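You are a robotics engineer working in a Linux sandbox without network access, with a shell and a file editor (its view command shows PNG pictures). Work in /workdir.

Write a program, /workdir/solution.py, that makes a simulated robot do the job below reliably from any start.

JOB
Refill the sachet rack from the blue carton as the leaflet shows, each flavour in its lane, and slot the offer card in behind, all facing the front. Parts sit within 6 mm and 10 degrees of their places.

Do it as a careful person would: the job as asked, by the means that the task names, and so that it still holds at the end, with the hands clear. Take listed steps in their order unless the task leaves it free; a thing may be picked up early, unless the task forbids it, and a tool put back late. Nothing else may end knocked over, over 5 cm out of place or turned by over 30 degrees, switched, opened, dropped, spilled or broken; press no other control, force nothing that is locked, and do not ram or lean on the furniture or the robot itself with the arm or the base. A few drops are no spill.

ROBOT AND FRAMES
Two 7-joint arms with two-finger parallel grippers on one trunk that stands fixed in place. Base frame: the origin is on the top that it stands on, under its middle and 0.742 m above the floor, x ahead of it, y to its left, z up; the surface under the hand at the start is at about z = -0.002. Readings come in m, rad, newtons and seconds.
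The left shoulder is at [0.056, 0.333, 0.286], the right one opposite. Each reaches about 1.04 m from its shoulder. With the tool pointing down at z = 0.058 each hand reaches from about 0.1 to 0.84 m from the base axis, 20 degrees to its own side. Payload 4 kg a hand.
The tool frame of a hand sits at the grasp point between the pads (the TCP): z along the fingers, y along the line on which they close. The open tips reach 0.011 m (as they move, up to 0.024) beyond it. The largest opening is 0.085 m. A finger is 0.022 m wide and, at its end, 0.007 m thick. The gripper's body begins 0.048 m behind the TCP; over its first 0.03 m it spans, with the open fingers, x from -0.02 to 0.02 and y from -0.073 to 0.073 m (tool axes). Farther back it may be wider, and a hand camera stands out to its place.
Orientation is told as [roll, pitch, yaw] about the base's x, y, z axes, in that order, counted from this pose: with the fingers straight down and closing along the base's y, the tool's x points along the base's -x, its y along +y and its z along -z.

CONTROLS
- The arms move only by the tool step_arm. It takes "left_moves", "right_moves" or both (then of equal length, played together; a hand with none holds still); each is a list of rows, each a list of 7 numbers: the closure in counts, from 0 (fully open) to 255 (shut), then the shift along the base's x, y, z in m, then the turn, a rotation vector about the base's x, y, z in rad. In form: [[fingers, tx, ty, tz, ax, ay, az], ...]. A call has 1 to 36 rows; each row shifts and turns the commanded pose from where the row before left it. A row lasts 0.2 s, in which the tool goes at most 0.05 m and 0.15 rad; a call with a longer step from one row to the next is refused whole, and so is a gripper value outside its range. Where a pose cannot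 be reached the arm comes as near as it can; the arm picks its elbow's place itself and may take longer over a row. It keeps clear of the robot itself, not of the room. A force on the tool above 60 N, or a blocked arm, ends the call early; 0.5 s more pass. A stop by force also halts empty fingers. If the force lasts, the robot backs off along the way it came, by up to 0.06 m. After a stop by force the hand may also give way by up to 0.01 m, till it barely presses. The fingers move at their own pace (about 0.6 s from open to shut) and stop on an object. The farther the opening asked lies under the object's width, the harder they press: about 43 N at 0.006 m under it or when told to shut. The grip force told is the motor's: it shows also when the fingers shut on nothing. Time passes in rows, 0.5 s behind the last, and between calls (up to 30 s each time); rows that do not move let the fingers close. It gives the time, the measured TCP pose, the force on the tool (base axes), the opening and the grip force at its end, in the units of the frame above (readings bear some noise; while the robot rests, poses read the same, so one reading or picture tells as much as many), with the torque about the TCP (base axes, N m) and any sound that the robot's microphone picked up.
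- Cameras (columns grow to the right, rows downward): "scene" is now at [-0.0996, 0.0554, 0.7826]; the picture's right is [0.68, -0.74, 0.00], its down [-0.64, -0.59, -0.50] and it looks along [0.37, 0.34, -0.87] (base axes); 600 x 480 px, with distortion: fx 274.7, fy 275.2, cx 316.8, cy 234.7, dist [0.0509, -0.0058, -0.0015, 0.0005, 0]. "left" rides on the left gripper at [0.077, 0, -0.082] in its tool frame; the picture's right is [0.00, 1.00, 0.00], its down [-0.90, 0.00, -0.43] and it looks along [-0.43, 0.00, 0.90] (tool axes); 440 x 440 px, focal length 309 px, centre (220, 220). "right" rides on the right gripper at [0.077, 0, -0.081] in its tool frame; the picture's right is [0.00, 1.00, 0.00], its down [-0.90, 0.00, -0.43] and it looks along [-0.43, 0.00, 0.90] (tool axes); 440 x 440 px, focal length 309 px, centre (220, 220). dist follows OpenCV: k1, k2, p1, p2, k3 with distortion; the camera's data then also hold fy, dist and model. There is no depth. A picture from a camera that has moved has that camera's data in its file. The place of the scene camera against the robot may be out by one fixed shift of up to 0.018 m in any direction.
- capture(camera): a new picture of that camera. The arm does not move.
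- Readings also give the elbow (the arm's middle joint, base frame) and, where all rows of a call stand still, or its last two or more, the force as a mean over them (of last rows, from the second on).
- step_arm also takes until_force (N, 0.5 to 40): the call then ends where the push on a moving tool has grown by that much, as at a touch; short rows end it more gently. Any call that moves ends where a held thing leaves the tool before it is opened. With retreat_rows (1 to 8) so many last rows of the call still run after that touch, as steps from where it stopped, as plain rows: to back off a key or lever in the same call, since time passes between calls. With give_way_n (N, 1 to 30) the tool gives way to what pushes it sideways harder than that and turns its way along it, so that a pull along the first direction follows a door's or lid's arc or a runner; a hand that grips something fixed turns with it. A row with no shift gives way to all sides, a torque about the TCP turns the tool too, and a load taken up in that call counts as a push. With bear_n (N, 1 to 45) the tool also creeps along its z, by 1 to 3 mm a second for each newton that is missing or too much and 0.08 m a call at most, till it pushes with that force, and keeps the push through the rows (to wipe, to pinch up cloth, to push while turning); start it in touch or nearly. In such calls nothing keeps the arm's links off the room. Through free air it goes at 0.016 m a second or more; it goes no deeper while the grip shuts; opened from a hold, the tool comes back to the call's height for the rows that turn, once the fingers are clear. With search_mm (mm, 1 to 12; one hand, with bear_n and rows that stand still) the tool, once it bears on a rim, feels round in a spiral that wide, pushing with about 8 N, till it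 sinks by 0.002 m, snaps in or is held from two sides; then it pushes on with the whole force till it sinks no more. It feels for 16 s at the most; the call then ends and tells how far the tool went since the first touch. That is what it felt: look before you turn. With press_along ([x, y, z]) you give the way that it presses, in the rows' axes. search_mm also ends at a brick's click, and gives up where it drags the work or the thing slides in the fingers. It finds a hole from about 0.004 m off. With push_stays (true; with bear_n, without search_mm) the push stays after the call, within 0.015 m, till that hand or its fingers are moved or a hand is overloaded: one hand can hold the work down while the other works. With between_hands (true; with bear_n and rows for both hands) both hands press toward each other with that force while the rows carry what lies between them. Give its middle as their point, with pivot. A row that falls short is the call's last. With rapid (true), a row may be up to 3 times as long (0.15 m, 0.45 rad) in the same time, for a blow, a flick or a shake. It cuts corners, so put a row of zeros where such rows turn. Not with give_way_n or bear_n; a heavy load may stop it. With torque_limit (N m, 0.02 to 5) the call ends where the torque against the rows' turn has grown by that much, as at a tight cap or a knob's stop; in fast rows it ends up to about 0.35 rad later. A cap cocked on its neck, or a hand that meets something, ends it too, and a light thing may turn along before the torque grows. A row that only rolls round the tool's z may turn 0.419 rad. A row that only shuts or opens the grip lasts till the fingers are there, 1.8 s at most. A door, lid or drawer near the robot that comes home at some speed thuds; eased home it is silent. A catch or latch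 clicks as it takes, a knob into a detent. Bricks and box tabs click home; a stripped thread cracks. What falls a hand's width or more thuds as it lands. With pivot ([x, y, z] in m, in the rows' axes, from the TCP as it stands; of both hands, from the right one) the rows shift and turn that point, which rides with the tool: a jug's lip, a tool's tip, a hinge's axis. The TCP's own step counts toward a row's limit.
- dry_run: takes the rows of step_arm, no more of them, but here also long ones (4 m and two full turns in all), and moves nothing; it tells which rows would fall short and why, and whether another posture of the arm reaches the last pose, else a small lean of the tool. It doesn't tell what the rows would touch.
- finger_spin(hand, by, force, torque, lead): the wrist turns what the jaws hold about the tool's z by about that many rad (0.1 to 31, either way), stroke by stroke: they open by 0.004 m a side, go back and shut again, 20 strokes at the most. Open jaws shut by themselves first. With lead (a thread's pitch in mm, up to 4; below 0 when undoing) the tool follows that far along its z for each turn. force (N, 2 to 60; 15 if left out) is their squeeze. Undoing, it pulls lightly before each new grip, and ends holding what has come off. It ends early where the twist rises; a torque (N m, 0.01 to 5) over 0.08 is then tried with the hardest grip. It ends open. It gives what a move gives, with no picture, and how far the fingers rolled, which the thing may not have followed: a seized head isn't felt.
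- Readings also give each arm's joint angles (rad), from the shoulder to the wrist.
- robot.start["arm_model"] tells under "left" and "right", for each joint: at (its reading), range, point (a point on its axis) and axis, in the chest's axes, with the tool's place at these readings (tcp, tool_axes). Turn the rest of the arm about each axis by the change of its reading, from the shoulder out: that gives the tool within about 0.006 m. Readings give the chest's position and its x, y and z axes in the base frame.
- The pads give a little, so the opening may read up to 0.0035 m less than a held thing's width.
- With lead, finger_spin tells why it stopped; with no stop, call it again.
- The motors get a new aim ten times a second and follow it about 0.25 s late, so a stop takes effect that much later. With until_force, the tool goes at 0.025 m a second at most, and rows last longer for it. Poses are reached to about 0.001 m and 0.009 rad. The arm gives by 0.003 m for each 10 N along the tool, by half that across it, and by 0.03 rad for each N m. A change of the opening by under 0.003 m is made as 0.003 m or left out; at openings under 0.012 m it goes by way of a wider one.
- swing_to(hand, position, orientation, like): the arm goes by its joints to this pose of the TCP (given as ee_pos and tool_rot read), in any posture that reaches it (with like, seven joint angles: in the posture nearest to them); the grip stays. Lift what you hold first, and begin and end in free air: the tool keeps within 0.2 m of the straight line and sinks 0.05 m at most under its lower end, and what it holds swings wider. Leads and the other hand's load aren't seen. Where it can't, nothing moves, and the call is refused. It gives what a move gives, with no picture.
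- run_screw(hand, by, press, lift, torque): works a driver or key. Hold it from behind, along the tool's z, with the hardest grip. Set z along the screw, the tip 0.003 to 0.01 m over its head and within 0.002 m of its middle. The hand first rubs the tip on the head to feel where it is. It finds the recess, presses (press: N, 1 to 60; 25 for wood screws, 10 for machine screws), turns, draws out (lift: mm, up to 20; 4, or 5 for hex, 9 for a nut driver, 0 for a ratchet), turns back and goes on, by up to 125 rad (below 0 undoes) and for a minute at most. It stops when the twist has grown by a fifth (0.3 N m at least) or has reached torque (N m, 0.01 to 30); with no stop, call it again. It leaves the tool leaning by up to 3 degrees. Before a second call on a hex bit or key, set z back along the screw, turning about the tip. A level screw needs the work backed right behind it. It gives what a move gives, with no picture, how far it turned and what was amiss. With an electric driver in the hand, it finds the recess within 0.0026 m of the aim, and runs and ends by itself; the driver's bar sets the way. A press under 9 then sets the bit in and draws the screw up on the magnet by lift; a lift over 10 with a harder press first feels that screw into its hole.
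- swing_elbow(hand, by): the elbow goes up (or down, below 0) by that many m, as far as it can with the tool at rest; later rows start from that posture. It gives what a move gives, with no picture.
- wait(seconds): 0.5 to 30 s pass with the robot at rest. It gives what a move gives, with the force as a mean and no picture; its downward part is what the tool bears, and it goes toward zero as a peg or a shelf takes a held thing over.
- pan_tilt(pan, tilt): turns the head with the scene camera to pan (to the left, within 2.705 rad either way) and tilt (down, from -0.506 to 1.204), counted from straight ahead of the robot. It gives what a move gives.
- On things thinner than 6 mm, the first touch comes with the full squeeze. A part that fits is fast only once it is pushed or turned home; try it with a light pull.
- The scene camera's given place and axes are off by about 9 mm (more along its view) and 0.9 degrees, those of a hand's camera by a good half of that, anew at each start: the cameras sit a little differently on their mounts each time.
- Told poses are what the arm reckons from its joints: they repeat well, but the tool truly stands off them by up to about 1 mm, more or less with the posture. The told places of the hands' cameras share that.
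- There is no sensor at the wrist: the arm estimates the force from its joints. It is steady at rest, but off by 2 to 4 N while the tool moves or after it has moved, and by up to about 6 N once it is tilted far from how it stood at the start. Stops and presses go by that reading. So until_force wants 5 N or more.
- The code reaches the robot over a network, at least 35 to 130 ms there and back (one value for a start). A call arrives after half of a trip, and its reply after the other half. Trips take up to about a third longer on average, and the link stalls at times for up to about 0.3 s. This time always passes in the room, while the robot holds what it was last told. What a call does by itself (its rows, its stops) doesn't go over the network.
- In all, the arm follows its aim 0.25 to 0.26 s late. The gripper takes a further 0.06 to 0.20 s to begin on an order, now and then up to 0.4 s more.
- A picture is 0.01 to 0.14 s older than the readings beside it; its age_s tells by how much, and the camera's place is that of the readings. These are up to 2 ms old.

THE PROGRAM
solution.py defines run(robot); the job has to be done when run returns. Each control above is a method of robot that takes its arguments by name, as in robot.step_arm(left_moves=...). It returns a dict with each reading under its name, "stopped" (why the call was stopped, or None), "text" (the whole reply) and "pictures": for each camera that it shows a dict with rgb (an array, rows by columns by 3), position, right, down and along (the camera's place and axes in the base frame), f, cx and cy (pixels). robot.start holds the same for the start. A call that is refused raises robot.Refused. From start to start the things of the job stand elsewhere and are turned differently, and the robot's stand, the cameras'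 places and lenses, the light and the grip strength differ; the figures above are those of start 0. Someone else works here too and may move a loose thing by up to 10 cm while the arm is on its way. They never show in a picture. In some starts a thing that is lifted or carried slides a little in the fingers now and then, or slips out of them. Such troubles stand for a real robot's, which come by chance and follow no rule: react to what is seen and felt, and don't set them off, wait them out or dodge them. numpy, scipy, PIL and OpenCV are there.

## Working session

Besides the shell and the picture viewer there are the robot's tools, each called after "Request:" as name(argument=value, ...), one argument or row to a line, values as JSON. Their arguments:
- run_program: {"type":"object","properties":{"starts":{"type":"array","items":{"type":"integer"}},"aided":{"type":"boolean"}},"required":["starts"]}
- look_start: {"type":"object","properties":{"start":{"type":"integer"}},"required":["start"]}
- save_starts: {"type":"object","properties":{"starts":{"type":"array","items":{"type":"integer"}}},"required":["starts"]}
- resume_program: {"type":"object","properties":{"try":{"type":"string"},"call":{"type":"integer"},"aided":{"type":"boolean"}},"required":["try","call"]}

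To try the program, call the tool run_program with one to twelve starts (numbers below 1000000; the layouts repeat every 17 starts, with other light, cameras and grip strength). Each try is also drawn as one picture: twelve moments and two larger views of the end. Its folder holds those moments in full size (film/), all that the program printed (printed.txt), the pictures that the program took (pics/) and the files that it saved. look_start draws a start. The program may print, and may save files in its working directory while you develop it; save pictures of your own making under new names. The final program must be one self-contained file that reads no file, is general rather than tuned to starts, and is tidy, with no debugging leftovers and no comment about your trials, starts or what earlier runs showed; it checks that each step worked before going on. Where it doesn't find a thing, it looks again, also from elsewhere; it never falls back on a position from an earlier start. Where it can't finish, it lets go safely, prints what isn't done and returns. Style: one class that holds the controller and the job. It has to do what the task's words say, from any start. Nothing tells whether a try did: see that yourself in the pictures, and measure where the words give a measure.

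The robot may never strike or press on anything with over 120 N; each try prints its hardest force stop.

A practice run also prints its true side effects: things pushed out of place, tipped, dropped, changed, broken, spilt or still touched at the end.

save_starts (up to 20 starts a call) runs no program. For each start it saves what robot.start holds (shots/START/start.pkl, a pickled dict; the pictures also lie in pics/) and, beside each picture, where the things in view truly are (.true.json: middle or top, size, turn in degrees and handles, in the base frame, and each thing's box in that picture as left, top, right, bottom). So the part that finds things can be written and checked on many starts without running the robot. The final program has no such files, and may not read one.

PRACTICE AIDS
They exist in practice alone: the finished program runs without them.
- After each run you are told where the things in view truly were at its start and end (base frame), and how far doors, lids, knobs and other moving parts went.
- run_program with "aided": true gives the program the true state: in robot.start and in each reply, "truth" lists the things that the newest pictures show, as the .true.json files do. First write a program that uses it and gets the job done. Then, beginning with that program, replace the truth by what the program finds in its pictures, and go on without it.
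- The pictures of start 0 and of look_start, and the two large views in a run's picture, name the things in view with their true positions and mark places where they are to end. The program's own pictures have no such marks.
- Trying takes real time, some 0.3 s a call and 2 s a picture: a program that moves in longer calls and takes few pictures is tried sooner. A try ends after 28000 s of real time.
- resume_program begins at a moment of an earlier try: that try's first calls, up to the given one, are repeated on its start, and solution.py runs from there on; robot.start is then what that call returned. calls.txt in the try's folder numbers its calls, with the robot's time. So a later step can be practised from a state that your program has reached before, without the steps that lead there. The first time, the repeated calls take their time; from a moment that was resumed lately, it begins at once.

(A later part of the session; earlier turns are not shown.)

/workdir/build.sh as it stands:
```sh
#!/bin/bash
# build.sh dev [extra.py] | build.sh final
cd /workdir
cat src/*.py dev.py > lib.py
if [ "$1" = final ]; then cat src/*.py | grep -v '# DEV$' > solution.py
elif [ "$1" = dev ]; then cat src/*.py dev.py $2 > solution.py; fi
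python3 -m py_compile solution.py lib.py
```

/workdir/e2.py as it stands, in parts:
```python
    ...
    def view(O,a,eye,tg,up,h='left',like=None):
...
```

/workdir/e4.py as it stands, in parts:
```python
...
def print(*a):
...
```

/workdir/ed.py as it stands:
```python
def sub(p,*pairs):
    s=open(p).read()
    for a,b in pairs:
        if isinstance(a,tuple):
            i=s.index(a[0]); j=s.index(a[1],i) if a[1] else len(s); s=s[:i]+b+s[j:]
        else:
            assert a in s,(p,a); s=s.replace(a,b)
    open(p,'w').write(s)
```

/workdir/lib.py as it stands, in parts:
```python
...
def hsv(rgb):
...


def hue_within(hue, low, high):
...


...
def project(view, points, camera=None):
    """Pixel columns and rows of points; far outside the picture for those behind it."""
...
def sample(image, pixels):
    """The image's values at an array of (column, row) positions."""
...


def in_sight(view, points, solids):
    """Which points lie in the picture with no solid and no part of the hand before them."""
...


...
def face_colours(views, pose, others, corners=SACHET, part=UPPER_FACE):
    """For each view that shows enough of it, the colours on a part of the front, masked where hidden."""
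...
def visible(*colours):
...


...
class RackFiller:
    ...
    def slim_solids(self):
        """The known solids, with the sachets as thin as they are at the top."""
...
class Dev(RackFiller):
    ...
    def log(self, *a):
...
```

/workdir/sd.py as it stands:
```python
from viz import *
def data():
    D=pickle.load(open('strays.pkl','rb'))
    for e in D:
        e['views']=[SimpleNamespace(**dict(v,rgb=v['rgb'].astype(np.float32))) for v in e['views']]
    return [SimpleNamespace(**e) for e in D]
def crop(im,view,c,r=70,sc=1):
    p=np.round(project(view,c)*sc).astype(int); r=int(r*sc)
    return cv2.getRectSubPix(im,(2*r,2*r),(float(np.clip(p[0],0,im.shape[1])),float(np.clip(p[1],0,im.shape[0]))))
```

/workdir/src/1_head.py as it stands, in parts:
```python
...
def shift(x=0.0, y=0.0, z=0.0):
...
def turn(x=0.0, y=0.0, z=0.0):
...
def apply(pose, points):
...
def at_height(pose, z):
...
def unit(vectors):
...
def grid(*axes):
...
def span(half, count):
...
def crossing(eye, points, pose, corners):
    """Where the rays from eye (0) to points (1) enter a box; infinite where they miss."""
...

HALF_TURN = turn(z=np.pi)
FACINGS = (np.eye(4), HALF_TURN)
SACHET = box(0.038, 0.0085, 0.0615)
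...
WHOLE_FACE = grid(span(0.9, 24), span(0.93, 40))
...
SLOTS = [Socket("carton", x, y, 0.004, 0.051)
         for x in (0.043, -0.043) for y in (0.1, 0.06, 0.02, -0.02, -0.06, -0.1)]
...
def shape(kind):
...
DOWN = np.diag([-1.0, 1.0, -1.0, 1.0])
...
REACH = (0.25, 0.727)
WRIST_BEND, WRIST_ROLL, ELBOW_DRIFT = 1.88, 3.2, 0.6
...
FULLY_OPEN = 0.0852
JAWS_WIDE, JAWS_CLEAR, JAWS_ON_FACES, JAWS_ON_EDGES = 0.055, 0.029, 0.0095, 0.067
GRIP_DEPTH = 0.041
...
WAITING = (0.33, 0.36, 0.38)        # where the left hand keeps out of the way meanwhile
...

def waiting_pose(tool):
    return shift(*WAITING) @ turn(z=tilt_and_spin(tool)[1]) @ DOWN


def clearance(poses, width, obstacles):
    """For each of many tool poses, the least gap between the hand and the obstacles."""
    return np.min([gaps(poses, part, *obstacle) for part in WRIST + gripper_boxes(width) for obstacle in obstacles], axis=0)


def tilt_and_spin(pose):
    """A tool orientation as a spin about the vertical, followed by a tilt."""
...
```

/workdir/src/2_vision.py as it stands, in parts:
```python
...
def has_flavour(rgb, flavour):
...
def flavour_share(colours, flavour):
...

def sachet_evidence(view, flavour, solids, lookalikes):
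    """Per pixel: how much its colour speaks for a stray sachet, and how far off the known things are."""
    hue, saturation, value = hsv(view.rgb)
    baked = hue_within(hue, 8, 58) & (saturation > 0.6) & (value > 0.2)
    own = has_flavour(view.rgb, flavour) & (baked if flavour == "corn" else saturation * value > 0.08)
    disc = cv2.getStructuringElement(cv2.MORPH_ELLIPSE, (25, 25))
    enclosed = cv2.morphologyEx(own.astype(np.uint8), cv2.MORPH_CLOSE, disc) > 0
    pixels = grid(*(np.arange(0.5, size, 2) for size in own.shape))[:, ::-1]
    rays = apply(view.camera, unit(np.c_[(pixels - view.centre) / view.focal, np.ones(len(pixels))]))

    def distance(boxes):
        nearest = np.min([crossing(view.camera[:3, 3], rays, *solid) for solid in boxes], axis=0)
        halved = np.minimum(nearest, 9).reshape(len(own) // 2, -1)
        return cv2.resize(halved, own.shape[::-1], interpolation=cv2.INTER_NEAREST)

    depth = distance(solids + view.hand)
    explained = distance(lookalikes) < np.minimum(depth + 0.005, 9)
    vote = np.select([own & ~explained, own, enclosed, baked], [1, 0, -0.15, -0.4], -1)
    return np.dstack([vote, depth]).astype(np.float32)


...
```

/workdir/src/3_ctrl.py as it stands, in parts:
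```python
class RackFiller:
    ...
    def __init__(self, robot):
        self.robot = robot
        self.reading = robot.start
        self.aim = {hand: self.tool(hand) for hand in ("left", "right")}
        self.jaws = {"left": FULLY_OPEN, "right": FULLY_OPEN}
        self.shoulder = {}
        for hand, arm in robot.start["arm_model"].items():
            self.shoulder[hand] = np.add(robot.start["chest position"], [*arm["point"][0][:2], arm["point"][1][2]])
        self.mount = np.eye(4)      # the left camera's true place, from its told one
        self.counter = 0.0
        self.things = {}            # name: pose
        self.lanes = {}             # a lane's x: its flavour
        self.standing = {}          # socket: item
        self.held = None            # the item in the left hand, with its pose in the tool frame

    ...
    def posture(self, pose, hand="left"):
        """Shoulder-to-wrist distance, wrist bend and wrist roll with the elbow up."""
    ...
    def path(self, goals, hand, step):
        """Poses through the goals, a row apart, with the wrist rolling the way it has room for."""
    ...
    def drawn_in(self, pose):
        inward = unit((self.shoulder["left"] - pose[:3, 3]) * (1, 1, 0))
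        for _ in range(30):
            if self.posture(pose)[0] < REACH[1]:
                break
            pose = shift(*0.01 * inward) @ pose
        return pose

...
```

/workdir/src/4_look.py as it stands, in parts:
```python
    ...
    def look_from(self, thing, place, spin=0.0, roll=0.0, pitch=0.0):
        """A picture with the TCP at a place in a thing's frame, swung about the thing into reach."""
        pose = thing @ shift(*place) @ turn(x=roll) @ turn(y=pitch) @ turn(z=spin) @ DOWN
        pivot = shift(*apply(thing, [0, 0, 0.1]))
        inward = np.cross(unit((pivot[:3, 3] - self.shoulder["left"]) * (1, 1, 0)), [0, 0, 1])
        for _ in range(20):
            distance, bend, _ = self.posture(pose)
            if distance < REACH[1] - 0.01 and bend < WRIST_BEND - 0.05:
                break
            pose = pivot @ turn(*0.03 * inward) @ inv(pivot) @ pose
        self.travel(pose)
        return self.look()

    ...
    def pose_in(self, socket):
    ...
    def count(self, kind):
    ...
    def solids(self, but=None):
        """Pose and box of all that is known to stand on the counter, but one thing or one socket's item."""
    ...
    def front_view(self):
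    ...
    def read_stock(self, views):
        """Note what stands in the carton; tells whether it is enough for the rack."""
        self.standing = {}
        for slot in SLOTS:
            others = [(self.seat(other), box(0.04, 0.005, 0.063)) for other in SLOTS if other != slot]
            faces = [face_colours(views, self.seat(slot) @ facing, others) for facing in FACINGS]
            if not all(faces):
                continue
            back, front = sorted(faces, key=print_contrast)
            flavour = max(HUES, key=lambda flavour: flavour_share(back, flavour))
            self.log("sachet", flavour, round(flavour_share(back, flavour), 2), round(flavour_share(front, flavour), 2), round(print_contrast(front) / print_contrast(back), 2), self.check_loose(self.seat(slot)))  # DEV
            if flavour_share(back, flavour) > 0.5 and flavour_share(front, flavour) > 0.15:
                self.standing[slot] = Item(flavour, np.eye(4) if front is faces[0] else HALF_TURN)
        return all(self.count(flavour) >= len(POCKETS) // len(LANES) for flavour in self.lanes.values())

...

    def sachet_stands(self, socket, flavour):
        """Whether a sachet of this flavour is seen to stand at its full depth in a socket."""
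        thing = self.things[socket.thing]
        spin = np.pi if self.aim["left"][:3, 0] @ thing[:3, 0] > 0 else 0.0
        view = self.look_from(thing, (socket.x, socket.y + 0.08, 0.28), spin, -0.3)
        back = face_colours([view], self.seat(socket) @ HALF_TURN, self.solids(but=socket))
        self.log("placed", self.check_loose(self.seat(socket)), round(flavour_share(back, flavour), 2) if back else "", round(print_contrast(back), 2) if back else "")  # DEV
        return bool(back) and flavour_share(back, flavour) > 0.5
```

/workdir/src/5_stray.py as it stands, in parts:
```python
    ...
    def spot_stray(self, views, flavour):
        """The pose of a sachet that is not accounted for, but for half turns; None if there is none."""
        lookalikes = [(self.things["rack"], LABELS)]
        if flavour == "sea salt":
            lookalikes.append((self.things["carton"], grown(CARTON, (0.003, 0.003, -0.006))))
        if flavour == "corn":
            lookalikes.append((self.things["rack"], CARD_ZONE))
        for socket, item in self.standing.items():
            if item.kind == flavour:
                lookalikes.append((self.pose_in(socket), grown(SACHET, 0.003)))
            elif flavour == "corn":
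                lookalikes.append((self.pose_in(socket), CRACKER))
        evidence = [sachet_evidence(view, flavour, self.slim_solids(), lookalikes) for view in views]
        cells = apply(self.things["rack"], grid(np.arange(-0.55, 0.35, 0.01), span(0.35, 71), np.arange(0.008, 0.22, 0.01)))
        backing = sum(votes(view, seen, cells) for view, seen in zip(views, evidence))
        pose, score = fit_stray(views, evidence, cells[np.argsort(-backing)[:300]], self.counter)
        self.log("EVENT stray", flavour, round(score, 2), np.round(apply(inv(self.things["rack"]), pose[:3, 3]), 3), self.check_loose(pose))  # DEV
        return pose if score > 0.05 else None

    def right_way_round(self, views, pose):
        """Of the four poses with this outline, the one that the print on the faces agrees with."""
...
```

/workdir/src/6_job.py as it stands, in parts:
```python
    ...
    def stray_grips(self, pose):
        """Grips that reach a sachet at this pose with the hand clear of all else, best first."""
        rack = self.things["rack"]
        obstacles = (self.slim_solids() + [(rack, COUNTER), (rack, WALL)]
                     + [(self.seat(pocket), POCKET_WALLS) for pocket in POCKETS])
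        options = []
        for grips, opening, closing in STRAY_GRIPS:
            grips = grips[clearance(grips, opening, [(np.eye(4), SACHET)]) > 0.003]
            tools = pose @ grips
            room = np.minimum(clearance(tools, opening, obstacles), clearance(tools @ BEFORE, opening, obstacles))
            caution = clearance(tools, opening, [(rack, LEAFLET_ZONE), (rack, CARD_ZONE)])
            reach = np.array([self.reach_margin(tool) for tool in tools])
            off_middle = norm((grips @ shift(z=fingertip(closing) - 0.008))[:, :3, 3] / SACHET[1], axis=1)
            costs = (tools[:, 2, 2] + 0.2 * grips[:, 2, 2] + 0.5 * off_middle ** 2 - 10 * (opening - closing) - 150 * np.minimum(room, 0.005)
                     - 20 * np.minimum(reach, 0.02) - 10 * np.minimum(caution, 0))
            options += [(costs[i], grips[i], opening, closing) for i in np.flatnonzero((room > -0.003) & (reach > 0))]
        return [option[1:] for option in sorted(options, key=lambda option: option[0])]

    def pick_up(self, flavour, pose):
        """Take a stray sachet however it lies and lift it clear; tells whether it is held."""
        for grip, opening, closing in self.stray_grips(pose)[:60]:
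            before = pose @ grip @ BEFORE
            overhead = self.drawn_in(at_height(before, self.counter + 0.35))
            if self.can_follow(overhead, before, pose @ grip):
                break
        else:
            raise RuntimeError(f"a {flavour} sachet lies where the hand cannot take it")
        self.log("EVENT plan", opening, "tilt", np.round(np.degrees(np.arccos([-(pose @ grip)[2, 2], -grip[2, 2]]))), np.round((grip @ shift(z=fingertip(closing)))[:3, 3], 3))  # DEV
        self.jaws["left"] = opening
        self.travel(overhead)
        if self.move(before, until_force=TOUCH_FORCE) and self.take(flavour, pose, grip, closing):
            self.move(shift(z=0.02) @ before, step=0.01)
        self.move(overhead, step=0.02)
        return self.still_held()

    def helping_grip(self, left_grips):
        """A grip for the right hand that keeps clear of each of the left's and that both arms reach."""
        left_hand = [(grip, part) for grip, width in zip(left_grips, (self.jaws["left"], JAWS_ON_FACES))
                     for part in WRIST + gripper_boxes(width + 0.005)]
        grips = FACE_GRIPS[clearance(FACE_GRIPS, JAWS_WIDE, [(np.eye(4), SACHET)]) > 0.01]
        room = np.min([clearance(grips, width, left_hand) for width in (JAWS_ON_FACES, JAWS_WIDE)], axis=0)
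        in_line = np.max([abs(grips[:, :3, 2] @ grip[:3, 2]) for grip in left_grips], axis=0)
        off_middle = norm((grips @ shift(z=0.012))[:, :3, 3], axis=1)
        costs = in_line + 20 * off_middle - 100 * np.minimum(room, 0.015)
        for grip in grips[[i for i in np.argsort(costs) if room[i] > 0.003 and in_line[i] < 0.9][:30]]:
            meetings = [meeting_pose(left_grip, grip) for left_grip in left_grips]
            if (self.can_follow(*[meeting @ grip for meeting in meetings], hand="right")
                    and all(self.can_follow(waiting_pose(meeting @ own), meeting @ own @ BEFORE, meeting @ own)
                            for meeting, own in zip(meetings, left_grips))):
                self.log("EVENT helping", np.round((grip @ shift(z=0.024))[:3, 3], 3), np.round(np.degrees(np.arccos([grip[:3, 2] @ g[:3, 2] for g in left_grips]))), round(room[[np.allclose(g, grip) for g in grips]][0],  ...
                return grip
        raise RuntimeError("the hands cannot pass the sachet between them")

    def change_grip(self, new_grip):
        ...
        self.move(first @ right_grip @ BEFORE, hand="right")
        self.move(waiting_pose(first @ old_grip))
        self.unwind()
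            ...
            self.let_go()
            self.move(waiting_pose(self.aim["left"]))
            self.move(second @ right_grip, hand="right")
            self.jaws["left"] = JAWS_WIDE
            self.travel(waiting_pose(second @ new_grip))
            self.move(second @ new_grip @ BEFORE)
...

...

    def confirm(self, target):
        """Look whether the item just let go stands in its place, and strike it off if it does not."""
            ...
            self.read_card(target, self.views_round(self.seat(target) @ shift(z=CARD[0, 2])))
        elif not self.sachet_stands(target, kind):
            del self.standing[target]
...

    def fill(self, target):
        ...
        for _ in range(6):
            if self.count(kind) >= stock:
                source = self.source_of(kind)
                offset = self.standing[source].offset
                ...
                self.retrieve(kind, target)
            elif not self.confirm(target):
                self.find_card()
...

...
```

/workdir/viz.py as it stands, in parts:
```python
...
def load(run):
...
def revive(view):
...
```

Request:
run_program(
  starts=[22,3,8,12],
  aided=true,
)

```text
start 22: the program ran to its end; ended at 903 s after 452 calls; force stops 0; side effects: none; picture: runs/020_start22/film.png
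truly, at the start (base frame, m): sachet rack middle [0.33, 0.409, 0.055], turned -130.0 degrees; corn cracker sachet middle [0.386, 0.731, 0.059], turned -125.0 degrees; lime biscuit sachet middle [0.337, 0.66, 0.059], turned -125.0 degrees; sea salt cracker sachet middle [0.419, 0.708, 0.059], turned 55.0 degrees; lime biscuit sachet middle [0.452, 0.685, 0.059], turned -125.0 degrees; corn cracker sachet middle [0.403, 0.614, 0.059], turned 55.0 degrees; sea salt cracker sachet middle [0.436, 0.591, 0.059], turned -125.0 degrees; sea salt cracker sachet middle [0.518, 0.639, 0.059], turned -125.0 degrees; corn cracker sachet middle [0.469, 0.569, 0.059], turned -125.0 degrees; lime biscuit sachet middle [0.551, 0.616, 0.059], turned 55.0 degrees; offer card middle [0.091, 0.161, 0.1], turned -111.0 degrees; sachet rack leaflet middle [0.537, 0.112, 0.126], turned -110.0 degrees; plum cracker sachet middle [0.37, 0.637, 0.059], turned -125.0 degrees; plum cracker sachet middle [0.485, 0.662, 0.059], turned -125.0 degrees; blue refill carton middle [0.444, 0.638, 0.025], turned -125.0 degrees; card holder middle [0.089, 0.162, 0.009], turned -111.0 degrees
truly, at the end (base frame, m): sachet rack middle [0.33, 0.409, 0.055], turned -130.0 degrees; corn cracker sachet middle [0.319, 0.418, 0.105], turned -130.0 degrees; lime biscuit sachet middle [0.341, 0.513, 0.085], turned -130.0 degrees; sea salt cracker sachet middle [0.297, 0.32, 0.125], turned -130.0 degrees; lime biscuit sachet middle [0.378, 0.486, 0.105], turned -130.0 degrees; corn cracker sachet middle [0.358, 0.387, 0.125], turned -130.0 degrees; sea salt cracker sachet middle [0.228, 0.38, 0.085], turned -130.0 degrees; sea salt cracker sachet middle [0.263, 0.351, 0.105], turned -130.0 degrees; corn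 cracker sachet middle [0.285, 0.448, 0.085], turned -130.0 degrees; lime biscuit sachet middle [0.411, 0.455, 0.125], turned -130.0 degrees; offer card middle [0.387, 0.361, 0.164], turned -130.0 degrees; sachet rack leaflet middle [0.537, 0.112, 0.126], turned -110.0 degrees; plum cracker sachet middle [0.483, 0.665, 0.059], turned -124.0 degrees; blue refill carton middle [0.443, 0.64, 0.025], turned -124.0 degrees

start 3: the program ran to its end; ended at 141 s after 74 calls; force stops 0; side effects: none; picture: runs/020_start3/film.png
truly, at the start (base frame, m): sachet rack middle [0.437, 0.376, 0.055], turned -138.0 degrees; corn cracker sachet middle [0.642, 0.647, 0.06], turned -148.0 degrees; lime biscuit sachet middle [0.569, 0.601, 0.06], turned -148.0 degrees; sea salt cracker sachet middle [0.663, 0.613, 0.06], turned 32.0 degrees; lime biscuit sachet middle [0.684, 0.58, 0.06], turned -148.0 degrees; corn cracker sachet middle [0.612, 0.534, 0.06], turned 32.0 degrees; sea salt cracker sachet middle [0.633, 0.5, 0.06], turned -148.0 degrees; sea salt cracker sachet middle [0.727, 0.512, 0.06], turned -148.0 degrees; corn cracker sachet middle [0.655, 0.466, 0.06], turned -148.0 degrees; lime biscuit sachet middle [0.749, 0.478, 0.06], turned 32.0 degrees; offer card middle [0.188, 0.182, 0.1], turned -168.0 degrees; sachet rack leaflet middle [0.521, 0.016, 0.127], turned -128.0 degrees; plum cracker sachet middle [0.59, 0.567, 0.06], turned -148.0 degrees; card holder middle [0.187, 0.184, 0.009], turned -168.0 degrees; blue refill carton middle [0.659, 0.54, 0.025], turned -148.0 degrees; plum cracker sachet middle [0.706, 0.546, 0.06], turned -148.0 degrees
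truly, at the end (base frame, m): sachet rack middle [0.437, 0.376, 0.055], turned -138.0 degrees; corn cracker sachet middle [0.642, 0.647, 0.06], turned -148.0 degrees; lime biscuit sachet middle [0.569, 0.601, 0.06], turned -148.0 degrees; sea salt cracker sachet middle [0.396, 0.293, 0.126], turned -138.0 degrees; lime biscuit sachet middle [0.684, 0.58, 0.06], turned -148.0 degrees; corn cracker sachet middle [0.401, 0.518, 0.003], turned 133.0 degrees; sea salt cracker sachet middle [0.634, 0.499, 0.06], turned -148.0 degrees; sea salt cracker sachet middle [0.727, 0.512, 0.06], turned -148.0 degrees; corn cracker sachet middle [0.655, 0.466, 0.06], turned -148.0 degrees; lime biscuit sachet middle [0.749, 0.478, 0.06], turned 32.0 degrees; offer card middle [0.188, 0.182, 0.1], turned -168.0 degrees; plum cracker sachet middle [0.591, 0.567, 0.06], turned -147.0 degrees
Giving up: a corn sachet lies where the hand cannot take it.
Not done: the middle sachet of the back row.
Not done: the left sachet of the back row.
Not done: the right sachet of the middle row.
Not done: the middle sachet of the middle row.
Not done: the left sachet of the middle row.
Not done: the right sachet of the front row.
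Not done: the middle sachet of the front row.
Not done: the left sachet of the front row.
Not done: the offer card.

start 8: the program ran to its end; ended at 326 s after 164 calls; force stops 0; side effects: none; picture: runs/020_start8/film.png
truly, at the start (base frame, m): sachet rack middle [0.326, 0.389, 0.056], turned -152.0 degrees; corn cracker sachet middle [0.398, 0.732, 0.06], turned -127.0 degrees; lime biscuit sachet middle [0.346, 0.664, 0.06], turned -127.0 degrees; sea salt cracker sachet middle [0.429, 0.708, 0.06], turned 53.0 degrees; lime biscuit sachet middle [0.461, 0.684, 0.06], turned -127.0 degrees; corn cracker sachet middle [0.409, 0.615, 0.06], turned 53.0 degrees; sea salt cracker sachet middle [0.441, 0.591, 0.06], turned -127.0 degrees; sea salt cracker sachet middle [0.525, 0.635, 0.06], turned -127.0 degrees; corn cracker sachet middle [0.473, 0.567, 0.06], turned -127.0 degrees; lime biscuit sachet middle [0.557, 0.611, 0.06], turned 53.0 degrees; offer card middle [0.14, 0.148, 0.101], turned -137.0 degrees; sachet rack leaflet middle [0.567, 0.141, 0.127], turned -147.0 degrees; plum cracker sachet middle [0.377, 0.639, 0.06], turned -127.0 degrees; card holder middle [0.138, 0.15, 0.01], turned -137.0 degrees; blue refill carton middle [0.451, 0.637, 0.026], turned -127.0 degrees; plum cracker sachet middle [0.493, 0.659, 0.06], turned -127.0 degrees
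truly, at the end (base frame, m): sachet rack middle [0.326, 0.389, 0.056], turned -152.0 degrees; sea salt cracker sachet middle [0.266, 0.317, 0.126], turned -152.0 degrees; lime biscuit sachet middle [0.46, 0.684, 0.06], turned -127.0 degrees; corn cracker sachet middle [0.627, 0.518, 0.033], turned -154.0 degrees; sea salt cracker sachet middle [0.441, 0.591, 0.06], turned -127.0 degrees; corn cracker sachet middle [0.473, 0.567, 0.06], turned -127.0 degrees; lime biscuit sachet middle [0.557, 0.611, 0.06], turned 53.0 degrees; offer card middle [0.14, 0.148, 0.101], turned -137.0 degrees; plum cracker sachet middle [0.377, 0.639, 0.06], turned -127.0 degrees; card holder middle [0.138, 0.15, 0.01], turned -137.0 degrees; blue refill carton middle [0.451, 0.637, 0.026], turned -127.0 degrees
Giving up: a corn sachet slipped away and is nowhere to be seen.
Not done: the middle sachet of the back row.
Not done: the left sachet of the back row.
Not done: the right sachet of the middle row.
Not done: the middle sachet of the middle row.
Not done: the left sachet of the middle row.
Not done: the right sachet of the front row.
Not done: the middle sachet of the front row.
Not done: the left sachet of the front row.
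Not done: the offer card.

start 12: the program ran to its end; ended at 524 s after 267 calls; force stops 0; side effects: none; picture: runs/020_start12/film.png
truly, at the start (base frame, m): sachet rack middle [0.336, 0.339, 0.06], turned -134.0 degrees; corn cracker sachet middle [0.558, 0.612, 0.065], turned -147.0 degrees; lime biscuit sachet middle [0.486, 0.565, 0.065], turned -147.0 degrees; sea salt cracker sachet middle [0.58, 0.578, 0.065], turned 33.0 degrees; lime biscuit sachet middle [0.602, 0.545, 0.065], turned -147.0 degrees; corn cracker sachet middle [0.53, 0.498, 0.065], turned 33.0 degrees; sea salt cracker sachet middle [0.552, 0.465, 0.065], turned -147.0 degrees; sea salt cracker sachet middle [0.645, 0.478, 0.065], turned -147.0 degrees; corn cracker sachet middle [0.573, 0.431, 0.065], turned -147.0 degrees; lime biscuit sachet middle [0.667, 0.444, 0.065], turned 33.0 degrees; offer card middle [0.075, 0.177, 0.105], turned -145.0 degrees; plum cracker sachet middle [0.508, 0.532, 0.065], turned -147.0 degrees; sachet rack leaflet middle [0.598, 0.077, 0.132], turned -153.0 degrees; plum cracker sachet middle [0.624, 0.511, 0.065], turned -147.0 degrees; blue refill carton middle [0.577, 0.505, 0.03], turned -147.0 degrees; card holder middle [0.073, 0.179, 0.014], turned -145.0 degrees
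truly, at the end (base frame, m): sachet rack middle [0.336, 0.339, 0.06], turned -134.0 degrees; corn cracker sachet middle [0.558, 0.613, 0.065], turned -147.0 degrees; lime biscuit sachet middle [0.487, 0.565, 0.065], turned -147.0 degrees; sea salt cracker sachet middle [0.299, 0.253, 0.131], turned -134.0 degrees; lime biscuit sachet middle [0.604, 0.545, 0.065], turned -147.0 degrees; corn cracker sachet middle [0.361, 0.315, 0.131], turned -134.0 degrees; sea salt cracker sachet middle [0.552, 0.464, 0.065], turned -147.0 degrees; sea salt cracker sachet middle [0.646, 0.478, 0.065], turned -147.0 degrees; corn cracker sachet middle [0.574, 0.431, 0.065], turned -147.0 degrees; lime biscuit sachet middle [0.548, 0.518, 0.09], turned -26.0 degrees; offer card middle [0.075, 0.177, 0.105], turned -145.0 degrees; plum cracker sachet middle [0.508, 0.532, 0.065], turned -147.0 degrees; plum cracker sachet middle [0.624, 0.511, 0.065], turned -147.0 degrees; blue refill carton middle [0.577, 0.505, 0.03], turned -147.0 degrees
Giving up: a lime sachet lies where the hand cannot take it.
Not done: the left sachet of the back row.
Not done: the right sachet of the middle row.
Not done: the middle sachet of the middle row.
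Not done: the left sachet of the middle row.
Not done: the right sachet of the front row.
Not done: the middle sachet of the front row.
Not done: the left sachet of the front row.
Not done: the offer card.
```

```bash
cd /workdir && cat > ev.py <<'E'
import sys,glob,re
for d in sorted(glob.glob(f'runs/{sys.argv[1]}_start*'),key=lambda d:int(d.split('start')[1])):
    L=[re.sub(' +',' ',l).replace('[ ','[').replace('EVENT ','!') for l in open(d+'/log.txt').read().splitlines()]
    print('==',d[5:],L[-1],'placed',sum(' placed ' in l for l in L)); ev=False
    for i,l in enumerate(L):
        if '!lost' in l or '!no pinch' in l: ev=True
        if '!passed' in l or '!retaken' in l: continue
        if '!stray' in l:
            if '!faces' not in L[i+1] and float(re.search(r' (-?\d\.\d+) \[',l).group(1))>.05: continue
            l=l[:l.index(']',15)+1]
        if '!' in l or any(k in l for k in ('TRACE','limit','SAY','leant',' over ')) or re.search(r'lower (?!0 0 )',l) or (ev and ' above ' in l) or ('short' in l and l.endswith(']')) or ('pinch' in l and ' 0.0' in l and re.search(r't 0\.0[67]',l)): print(' ',l[:170])
        if ' placed ' in l: ev=False
E
python3 ev.py 020
```

```text
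== 020_start3 [141 v28] END cpu 25.7 placed 1
  [100 v18] !lost [-0.21 0.015 0.261]
  [127 v28] !stray corn 0.24 [-0.068 -0.129 0.008]
  [127 v28] !faces [-0.61 -0.24 0.18 0.74] corn true-est [0.5 1.6 -0.1] yaw -0.6 tilt 90/91
  [127 v28] SAY a corn sachet lies where the hand cannot take it
== 020_start8 [326 v52] END cpu 52.0 placed 1
  [64 v13] !lost [-0.227 -0.165 0.262]
  [94 v23] !stray sea salt 0.39 [-0.262 -0.108 0.137]
  [94 v23] !faces [-0.25 -0.13 0.04 0.75] sea true-est [-0.3 -0.5 -0.5] yaw -0.2 tilt 89/92
  [94 v23] !plan 0.0852 tilt [17. 75.] [0. -0.005 -0.026]
  [120 v23] pinch left 0.0685 4.5 [-0. 0. 0.001]
  [125 v23] !helping [0.013 0. -0.025] [103. 150.] 0.014
  [188 v24] above sea true-est [1.1 0.3 -0.7] yaw -0.1 tilt 0/0
  [220 v27] !lost [-0.089 0.034 0.261]
  [235 v32] !stray corn 0.0 [0.281 0.142 0.18 ]
  [256 v37] !stray corn 0.0 [0.09 -0.15 0.198]
  [272 v42] !stray corn 0.01 [-0.372 0.039 0.077]
  [290 v47] !stray corn 0.0 [-0.19 0.33 0.158]
  [319 v52] !stray corn 0.0 [0.333 0.247 0.068]
  [319 v52] SAY a corn sachet slipped away and is nowhere to be seen
== 020_start12 [524 v71] END cpu 89.0 placed 2
  [61 v14] !lost [-0.315 0.014 0.26 ]
  [88 v24] !stray sea salt 0.21 [-0.351 -0.013 0.106]
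  [88 v24] !faces [-0.31 -0.14 0.2 0.62] sea true-est [-0.7 -5.8 -1. ] yaw 0.5 tilt 26/22
  [88 v24] !plan 0.0852 tilt [34. 15.] [0. -0.001 0.02 ]
  [106 v24] short [0.026 0.018 -0.157] [-0. 0.01 -0.01] [-0.958, 1.028, -0.929, 0.374, 0.187, 2.058, 1.34] []
  [142 v34] !stray sea salt 0.18 [-0.352 -0.012 0.107]
  [142 v34] !faces [-0.31 -0.22 0.12 0.61] sea true-est [-1.2 -5.5 -2.2] yaw 3.4 tilt 26/20
  [142 v34] !plan 0.0852 tilt [12. 15.] [0. 0.001 0.02 ]
  [156 v34] short [0.001 0.001 -0. ] [-0.02 0.02 0.01] [-0.552, 0.859, -0.194, 0.429, 0.129, 2.049, 1.518] []
  [157 v34] short [0.036 0.021 -0.144] [-0.02 0.02 0.01] [-0.552, 0.857, -0.194, 0.429, 0.129, 2.049, 1.518] []
  [159 v34] short [0.001 -0. -0.002] [-0.01 0.02 -0. ] [-0.569, 0.862, -0.251, 0.421, 0.164, 2.054, 1.497] []
  [164 v34] short [-0.001 -0. 0.001] [0.02 0.02 0.01] [0.353, 0.506, 0.449, 1.381, 0.307, 1.229, -0.791] []
  [187 v44] !stray sea salt 0.19 [-0.351 -0.013 0.107]
  [187 v44] !faces [-0.29 -0.18 0.12 0.59] sea true-est [-0.2 -5.9 -1.6] yaw 1.0 tilt 26/21
  [187 v44] !plan 0.0852 tilt [21. 0.] [0. -0. 0.02]
  [214 v44] pinch left 0.0684 3.3 [0. 0.002 0.001]
  [219 v44] !helping [-0.012 0. -0.024] [90. 90.] 0.024
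  [274 v45] above sea true-est [0.2 -0.4 -4.1] yaw -0.4 tilt 1/0
  [301 v47] !lost [-0.204 0.033 0.262]
  [340 v57] !stray corn 0.34 [-0.182 0.006 0.047]
  [340 v57] !faces [-0.24 -0.03 -0.01 0.23] corn true-est [-1.3 -5. 1.2] yaw -0.0 tilt 41/43
  [340 v57] !plan 0.0852 tilt [3. 45.] [0. 0.001 -0.026]
  [370 v57] pinch left 0.0684 3.4 [0. -0. 0.001]
  [375 v57] !helping [0.012 0. -0.048] [111. 120.] 0.017
  [448 v58] above corn true-est [-0.1 0.8 1.2] yaw -0.3 tilt 0/0
  [478 v61] !lost [-0.11 0.032 0.261]
  [512 v71] !stray lime 0.15 [-0.275 0.029 0.093]
  [512 v71] !faces [-0.4 -0.24 0.41 0.46] lime true-est [-1.3 0.3 0.7] yaw -1.4 tilt 91/92
  [512 v71] SAY a lime sachet lies where the hand cannot take it
== 020_start22 [903 v109] END cpu 91.5 placed 9
  [65 v14] !lost [0.027 0.033 0.262]
  [103 v24] !stray sea salt 0.27 [-0.101 0.032 0.15 ]
  [103 v24] !faces [-0.41 -0.12 0.24 1.38] sea true-est [-0.2 1. 0.4] yaw 1.8 tilt 59/59
  [103 v24] !plan 0.034 tilt [2. 60.] [0. 0. 0.]
  [130 v24] !helping [-0.014 0. -0.024] [120. 60.] 0.013
  [196 v25] above sea true-est [-0.3 -0.3 0.5] yaw -0.1 tilt 0/0
  [229 v28] !lost [-0.09 0.034 0.261]
  [262 v38] !stray corn 0.1 [-0.245 0.032 0.09 ]
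  [262 v38] !faces [-0.1 -0.1 0.07 0.25] corn true-est [4. -0.6 -1.7] yaw -8.3 tilt 90/88
  [262 v38] !plan 0.034 tilt [18. 75.] [0. 0. 0.024]
  [303 v38] !helping [0.012 0. -0.024] [150. 75.] 0.017
  [367 v39] above corn true-est [3.9 0.5 -1.6] yaw -0.1 tilt 177/0
  [370 v39] above corn true-est [4.5 0.1 -1.4] yaw -0.1 tilt 176/0
  [372 v39] lower 0.006 0 0.0518 corn true-est [5.1 0.3 -1.4] yaw -0.1 tilt 176/0
  [373 v39] above corn true-est [5.1 0.5 -1.1] yaw -0.0 tilt 176/0
  [377 v39] lower -0.008 0 0.0042 corn true-est [4.2 0.8 -0.8] yaw -0.0 tilt 176/0
  [487 v51] !lost [-0.087 -0.012 0.262]
  [517 v61] !stray lime 0.13 [-0.208 -0.012 0.098]
  [517 v61] !faces [-0.43 -0.18 0.28 0.43] lime true-est [-1. 0.7 2.2] yaw 4.6 tilt 94/93
  [517 v61] !plan 0.034 tilt [19. 90.] [0.026 0. 0. ]
   !moved blue refill carton [0.444, 0.638, 0.025] -125.0 -> [0.442, 0.64, 0.025] -124.0
  [546 v61] !lost [-0.216 0.023 0.349]
  [579 v71] !stray lime 0.15 [-0.209 -0.015 0.099]
  [579 v71] !faces [-0.42 -0.22 0.2 0.45] lime true-est [-1.1 1.9 1.8] yaw 2.3 tilt 94/94
  [579 v71] !plan 0.034 tilt [22. 90.] [0.026 0. -0.024]
  [607 v71] !lost [-0.198 0.03 0.35 ]
  [640 v81] !stray lime 0.16 [-0.204 -0.015 0.1 ]
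  [640 v81] !faces [-0.5 0.01 0.17 0.77] lime true-est [-1.4 2.5 1.5] yaw 7.3 tilt 94/92
  [640 v81] !plan 0.034 tilt [17. 90.] [0. 0. -0.048]
  [669 v81] !helping [-0.013 0. -0. ] [135. 135.] 0.016
  [736 v82] above lime true-est [-3.7 0.5 2.4] yaw -0.3 tilt 1/0
  [849 v99] !track rack 0.74 0.18 [-2.1 -0.8 0. ] err [-1.9 -1.2 -0.9] yaw 0.16
```

```bash
cd /workdir && python3 viz.py 020_start8 "[38,39,40,41,42,44]" 3 0.8 x
```

```text
(no output)
```

View /workdir/v/a.png

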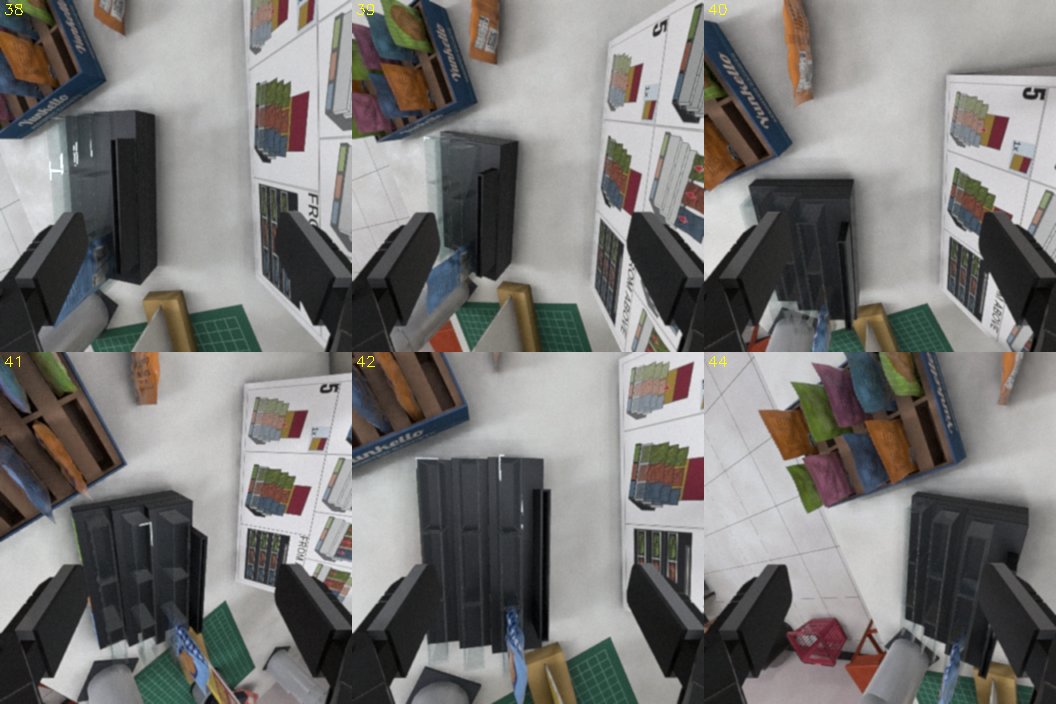

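```bash
cd /workdir && cat > t18.py <<'E'
from sd import *
def stats(views,p,name):
    c=[x for f in FACINGS for x in face_colours(views,p@f,revive(views[-1]).slim_solids(),part=WHOLE_FACE)]
    h,s,v=hsv(visible(*c)); k=hue_within(h,8,58)
    d=revive(views[-1]); pts=apply(d.things['carton'],grid([-.06,-.03,.03,.06],span(.08,5),[.055]))
    w=np.vstack([sample(x.rgb,project(x,pts))[in_sight(x,pts,d.solids(but='carton'))] for x in views]); H,S,W=hsv(w)
    own=[x for sk,i in d.standing.items() if i.kind=='corn' for x in face_colours(views,d.pose_in(sk)@HALF_TURN,d.solids(but=sk))]
    print(name,'corn hue',np.percentile(h[k],[25,75]).round(),'sat',np.percentile(s[k],[25,50,75]).round(2),'| insert',np.percentile(H,[25,75]).round(),np.percentile(S,[25,50,75,90]).round(2),'| own',np.median(hsv(visible(*own))[1]).round(2) if own else '')
V=load('020_start8'); stats(V[33:38],shift(.627,.518,.033)@turn(z=np.radians(-154))@turn(y=np.pi/2),'s8')
D=data(); P=pickle.load(open('P.pkl','rb'))
for n,(e,p) in enumerate(zip(D,P)):
    if p is not None and e.kind=='corn': stats(e.views,p,e.run)
E
python3 t18.py; grep -n "def read_stock" -B2 -A3 src/4_look.py | head; python3 - <<'E'
import os,sys; os.chdir('/workdir'); sys.path.insert(0,'.')
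from viz import *
import glob
for r in sorted(glob.glob('runs/01[45]_*'))+['runs/020_start8']:
    V=load(r[5:]); k=[i for i,v in enumerate(V) if v.state['lanes']][0]; d=revive(V[k]); views=V[k-9:k-5]
    for v in views: v.camera=v.told@d.mount
    pts=apply(d.things['carton'],grid([-.06,-.03,.03,.06],span(.08,5),[.055]))
    w=np.vstack([sample(x.rgb,project(x,pts))[in_sight(x,pts,d.solids(but='carton'))] for x in views]); H,S,W=hsv(w)
    own=[x for sk,i in d.standing.items() if i.kind=='corn' for x in face_colours(views,d.pose_in(sk)@HALF_TURN,d.slim_solids())]
    print(r[9:],np.percentile(S,[50,85]).round(2),np.median(hsv(visible(*own))[1]).round(2),end='; ')
E
```

```text
s8 corn hue [20. 24.] sat [0.26 0.4  0.51] | insert [21. 24.] [0.3  0.32 0.34 0.36] | own 0.68
runs/016_start25 corn hue [26. 29.] sat [0.75 0.85 0.9 ] | insert [32. 36.] [0.34 0.37 0.39 0.47] | own 0.86
runs/016_start31 corn hue [29. 33.] sat [0.67 0.77 0.84] | insert [28. 29.] [0.44 0.45 0.46 0.5 ] | own 0.91
runs/017_start27 corn hue [32. 34.] sat [0.5  0.63 0.71] | insert [31. 33.] [0.35 0.36 0.37 0.38] | own 0.76
runs/017_start28 corn hue [28. 33.] sat [0.66 0.77 0.84] | insert [18. 29.] [0.37 0.38 0.44 0.65] | own 0.79
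runs/017_start35 corn hue [29. 33.] sat [0.66 0.83 0.91] | insert [30. 32.] [0.4  0.43 0.44 0.45] | own 0.71
runs/017_start36 corn hue [23. 26.] sat [0.55 0.63 0.69] | insert [24. 26.] [0.44 0.45 0.47 0.56] | own 0.71
runs/017_start37 corn hue [31. 34.] sat [0.75 0.81 0.87] | insert [17. 22.] [0.34 0.36 0.39 0.82] | own 0.78
169-        return min(shares[order]) > 0.25
170-
171:    def read_stock(self, views):
172-        """Note what stands in the carton; tells whether it is enough for the rack."""
173-        self.standing = {}
174-        for slot in SLOTS:
start12 [0.48 0.53] 0.72; start24 [0.44 0.46] 0.64; start29 [0.37 0.39] 0.7; start30 [0.39 0.42] 0.61; start31 [0.47 0.52] 0.84; start32 [0.41 0.42] 0.7; start33 [0.49 0.53] 0.62; start34 [0.37 0.43] 0.6; start4 [0.43 0.45] 0.73; start5 [0.42 0.45] 0.64; start8 [0.35 0.38] 0.64; 
```

```bash
cd /workdir && python3 - <<'E'
from ed import sub
sub('src/1_head.py',("0.0095, 0.067","0.0095, 0.064"),
(("def waiting_pose","def clearance"),'''def upright(tool, place):
    """A tool pose at a place, pointing straight down, with the spin of another."""
    return shift(*place) @ turn(z=tilt_and_spin(tool)[1]) @ DOWN


'''))
sub('src/2_vision.py',("def sachet_evidence(view, flavour, solids, lookalikes):","def sachet_evidence(view, flavour, solids, lookalikes, cardboard):"),
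("(saturation > 0.6) & (value > 0.2)","(saturation > cardboard + 0.13) & (value > 0.2)"))
sub('src/3_ctrl.py',("        self.counter = 0.0\n","        self.counter = 0.0          # its height\n        self.cardboard = 0.45       # the saturation of the carton's brown insert, in the left camera\n"),
("            if self.posture(pose)[0] < REACH[1]:\n","            distance, bend, _ = self.posture(pose)\n            if distance < (REACH[1] if bend < WRIST_BEND else 0.62):\n"))
sub('src/4_look.py',("        self.standing = {}\n        for slot in SLOTS:","""        self.standing = {}
        for slot in SLOTS:"""),
("        return all(self.count(flavour) >=","""        insert = apply(self.things["carton"], grid([-0.06, -0.03, 0.03, 0.06], span(0.08, 5), [0.055]))
        self.cardboard = np.median(hsv(np.vstack([sample(view.rgb, project(view, insert))[
            in_sight(view, insert, self.solids(but="carton"))] for view in views]))[1])
        return all(self.count(flavour) >="""),
("    def sachet_stands(self, socket, flavour):\n        \"\"\"Whether a sachet of this flavour is seen to stand at its full depth in a socket.\"\"\"",
 "    def sachet_stands(self, socket, flavour, check_print):\n        \"\"\"Whether a sachet of this flavour is seen to stand in a socket; if asked, the right way round.\"\"\""),
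("        return bool(back) and flavour_share(back, flavour) > 0.5\n","""        if not back or flavour_share(back, flavour) < 0.5:
            return False
        seat = self.seat(socket)
        return not check_print or np.allclose(self.right_way_round([view, self.front_view()], seat), seat)
"""))
sub('src/5_stray.py',("self.slim_solids(), lookalikes)","self.slim_solids(), lookalikes, self.cardboard)"))
s=open('src/6_job.py').read()
import re
s=s.replace('waiting_pose(meeting @ own)','upright(meeting @ own, WAITING)').replace('waiting_pose(first @ old_grip)','upright(first @ old_grip, WAITING)').replace('waiting_pose(self.aim["left"])','upright(self.aim["left"], WAITING)').replace('waiting_pose(second @ new_grip)','upright(second @ new_grip, WAITING)')
open('src/6_job.py','w').write(s)
sub('src/6_job.py',("(room > -0.003)","(room > -0.007)"),
("overhead = self.drawn_in(at_height(before, self.counter + 0.35))","overhead = self.drawn_in(upright(before, (*before[:2, 3], self.counter + 0.35)))"),
("    def confirm(self, target):","    def confirm(self, target, strayed):"),
("self.sachet_stands(target, kind)","self.sachet_stands(target, kind, check_print=strayed)"),
("            if self.count(kind) >= stock:\n","            strayed = self.count(kind) < stock\n            if not strayed:\n"),
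("self.confirm(target)","self.confirm(target, strayed)"))
E
./build.sh dev x_drop.py; cat > t19.py <<'E'
from sd import *
def go(a):
    run,views,t=a
    V=load(run[5:]); k=[i for i,v in enumerate(V) if v.state['lanes']][0]
    d0=revive(V[k]); d0.log=lambda *a:None; vs=V[k-9:k-5]
    for v in vs: v.camera=v.told@d0.mount
    assert d0.read_stock(vs)
    d=revive(views[-1]); d.cardboard=d0.cardboard; out=[]; d.log=lambda *a:out.append(a)
    if t: d.robot.truth=[t]
    p=d.spot_stray(views,'corn')
    if p is not None: d.right_way_round(views,p)
    print(run,round(d.cardboard,2),out[0][2],*out[-1][1:],flush=True)
A=[(e.run,e.views,e.t) for e in data() if e.kind=='corn']+[('runs/020_start8',load('020_start8')[33:38],None),('runs/020_start22',load('020_start22')[29:39],None)]
from multiprocessing import Pool
Pool(2).map(go,A,1)
E
python3 t19.py
```

```text
runs/016_start25 0.36 0.15 [-0.51 -0.25  0.18  0.52] corn true-est [-1.4 -1.1  0.8] yaw 0.4 tilt 25/27
runs/016_start31 0.47 0.21 [-0.21 -0.04  0.11  0.62] corn true-est [-1.5 -0.9  1. ] yaw -1.1 tilt 58/59
runs/017_start28 0.38 0.21 [-0.42 -0.08  0.13  0.62] corn true-est [ 2.6  2.5 -2.7] yaw 1.1 tilt 17/19
runs/017_start27 0.38 0.23 [-0.61 -0.25  0.23  0.76] corn true-est [-0.7  1.9 -1.5] yaw -0.2 tilt 135/137
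runs/017_start36 0.45 0.08 [-0.14 -0.12 -0.05  0.33] corn true-est [-6.1  0.1  4.4] yaw 1.4 tilt 0/6
runs/017_start35 0.44 0.21 [-0.2   0.09  0.11  0.26] corn true-est [-0.2  0.5 -1.6] yaw -2.4 tilt 0/1
runs/017_start37 0.35 0.25 [-0.57 -0.32  0.24  0.68] corn true-est [-2.3  2.1 -2.1] yaw -5.8 tilt 110/108
runs/020_start8 0.35 0.01 corn 0.01 [-0.326  0.031  0.039] corn true-est [-0.8  1.6  0.3] yaw -27.6 tilt 90/94
runs/020_start22 0.48 0.09 [-0.11  0.04  0.14  0.37] corn true-est [3.7 0.4 0.3] yaw -20.4 tilt 90/95
```

```bash
cd /workdir && python3 - <<'E'
from ed import sub
sub('src/2_vision.py',(("    hue, saturation, value = hsv(view.rgb)\n    baked","    vote = np.select"),'''    hue, saturation, value = hsv(view.rgb)
    pixels = grid(*(np.arange(0.5, size, 2) for size in hue.shape))[:, ::-1]
    rays = apply(view.camera, unit(np.c_[(pixels - view.centre) / view.focal, np.ones(len(pixels))]))

    def distance(boxes):
        nearest = np.min([crossing(view.camera[:3, 3], rays, *solid) for solid in boxes], axis=0)
        halved = np.minimum(nearest, FAR).reshape(len(hue) // 2, -1)
        return cv2.resize(halved, hue.shape[::-1], interpolation=cv2.INTER_NEAREST)

    depth = distance(solids + view.hand)
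    explained = distance(lookalikes) < np.minimum(depth + 0.005, FAR)
    baked = hue_within(hue, 8, 58) & (saturation > np.where(depth < FAR, cardboard + 0.13, 0.3)) & (value > 0.2)
    own = has_flavour(view.rgb, flavour) & (baked if flavour == "corn" else saturation * value > 0.08)
    disc = cv2.getStructuringElement(cv2.MORPH_ELLIPSE, (25, 25))
    enclosed = cv2.morphologyEx(own.astype(np.uint8), cv2.MORPH_CLOSE, disc) > 0
'''))
sub('src/1_head.py',("HALF_TURN = turn(z=np.pi)\n","FAR = 9.0\nHALF_TURN = turn(z=np.pi)\n"))
E
./build.sh dev x_drop.py; python3 t19.py
```

```text
runs/016_start25 0.36 0.16 [-0.53 -0.25  0.18  0.52] corn true-est [-1.1 -1.   0.6] yaw -0.1 tilt 25/26
runs/016_start31 0.47 0.24 [-0.18 -0.05  0.05  0.63] corn true-est [ 0.3  0.1 -2.3] yaw -0.1 tilt 58/59
runs/017_start27 0.38 0.31 [-0.58 -0.26  0.22  0.77] corn true-est [-1.1  0.4 -0.9] yaw 1.3 tilt 135/135
runs/017_start28 0.38 0.21 [-0.42 -0.07  0.13  0.63] corn true-est [ 2.7  2.5 -2.2] yaw 1.3 tilt 17/20
runs/017_start35 0.44 0.22 [-0.19  0.09  0.13  0.32] corn true-est [ 0.8  1.2 -1. ] yaw -0.5 tilt 0/5
runs/017_start36 0.45 0.09 [-0.13 -0.08 -0.07  0.23] corn true-est [-2.7  0.5  1.3] yaw -3.6 tilt 0/2
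runs/020_start8 0.35 0.23 [-0.37 -0.37  0.09  0.89] corn true-est [-1.8  0.3  0. ] yaw -169.7 tilt 90/92
runs/017_start37 0.35 0.26 [-0.57 -0.35  0.25  0.65] corn true-est [-5.3  0.8 -1.9] yaw -10.4 tilt 110/107
runs/020_start22 0.48 0.1 [-0.08  0.08  0.13  0.43] corn true-est [ 0.6 -0.   2.1] yaw 11.3 tilt 90/88
```

```bash
cd /workdir && cat >> dev.py <<'E'


import builtins
def print(*a, **k):
    if "file" in k or not str(a[0] if a else "").startswith(("Not done", "Giving up")):
        builtins.print(*a, **k)
E
./build.sh dev x_drop.py
```

```text
(no output)
```

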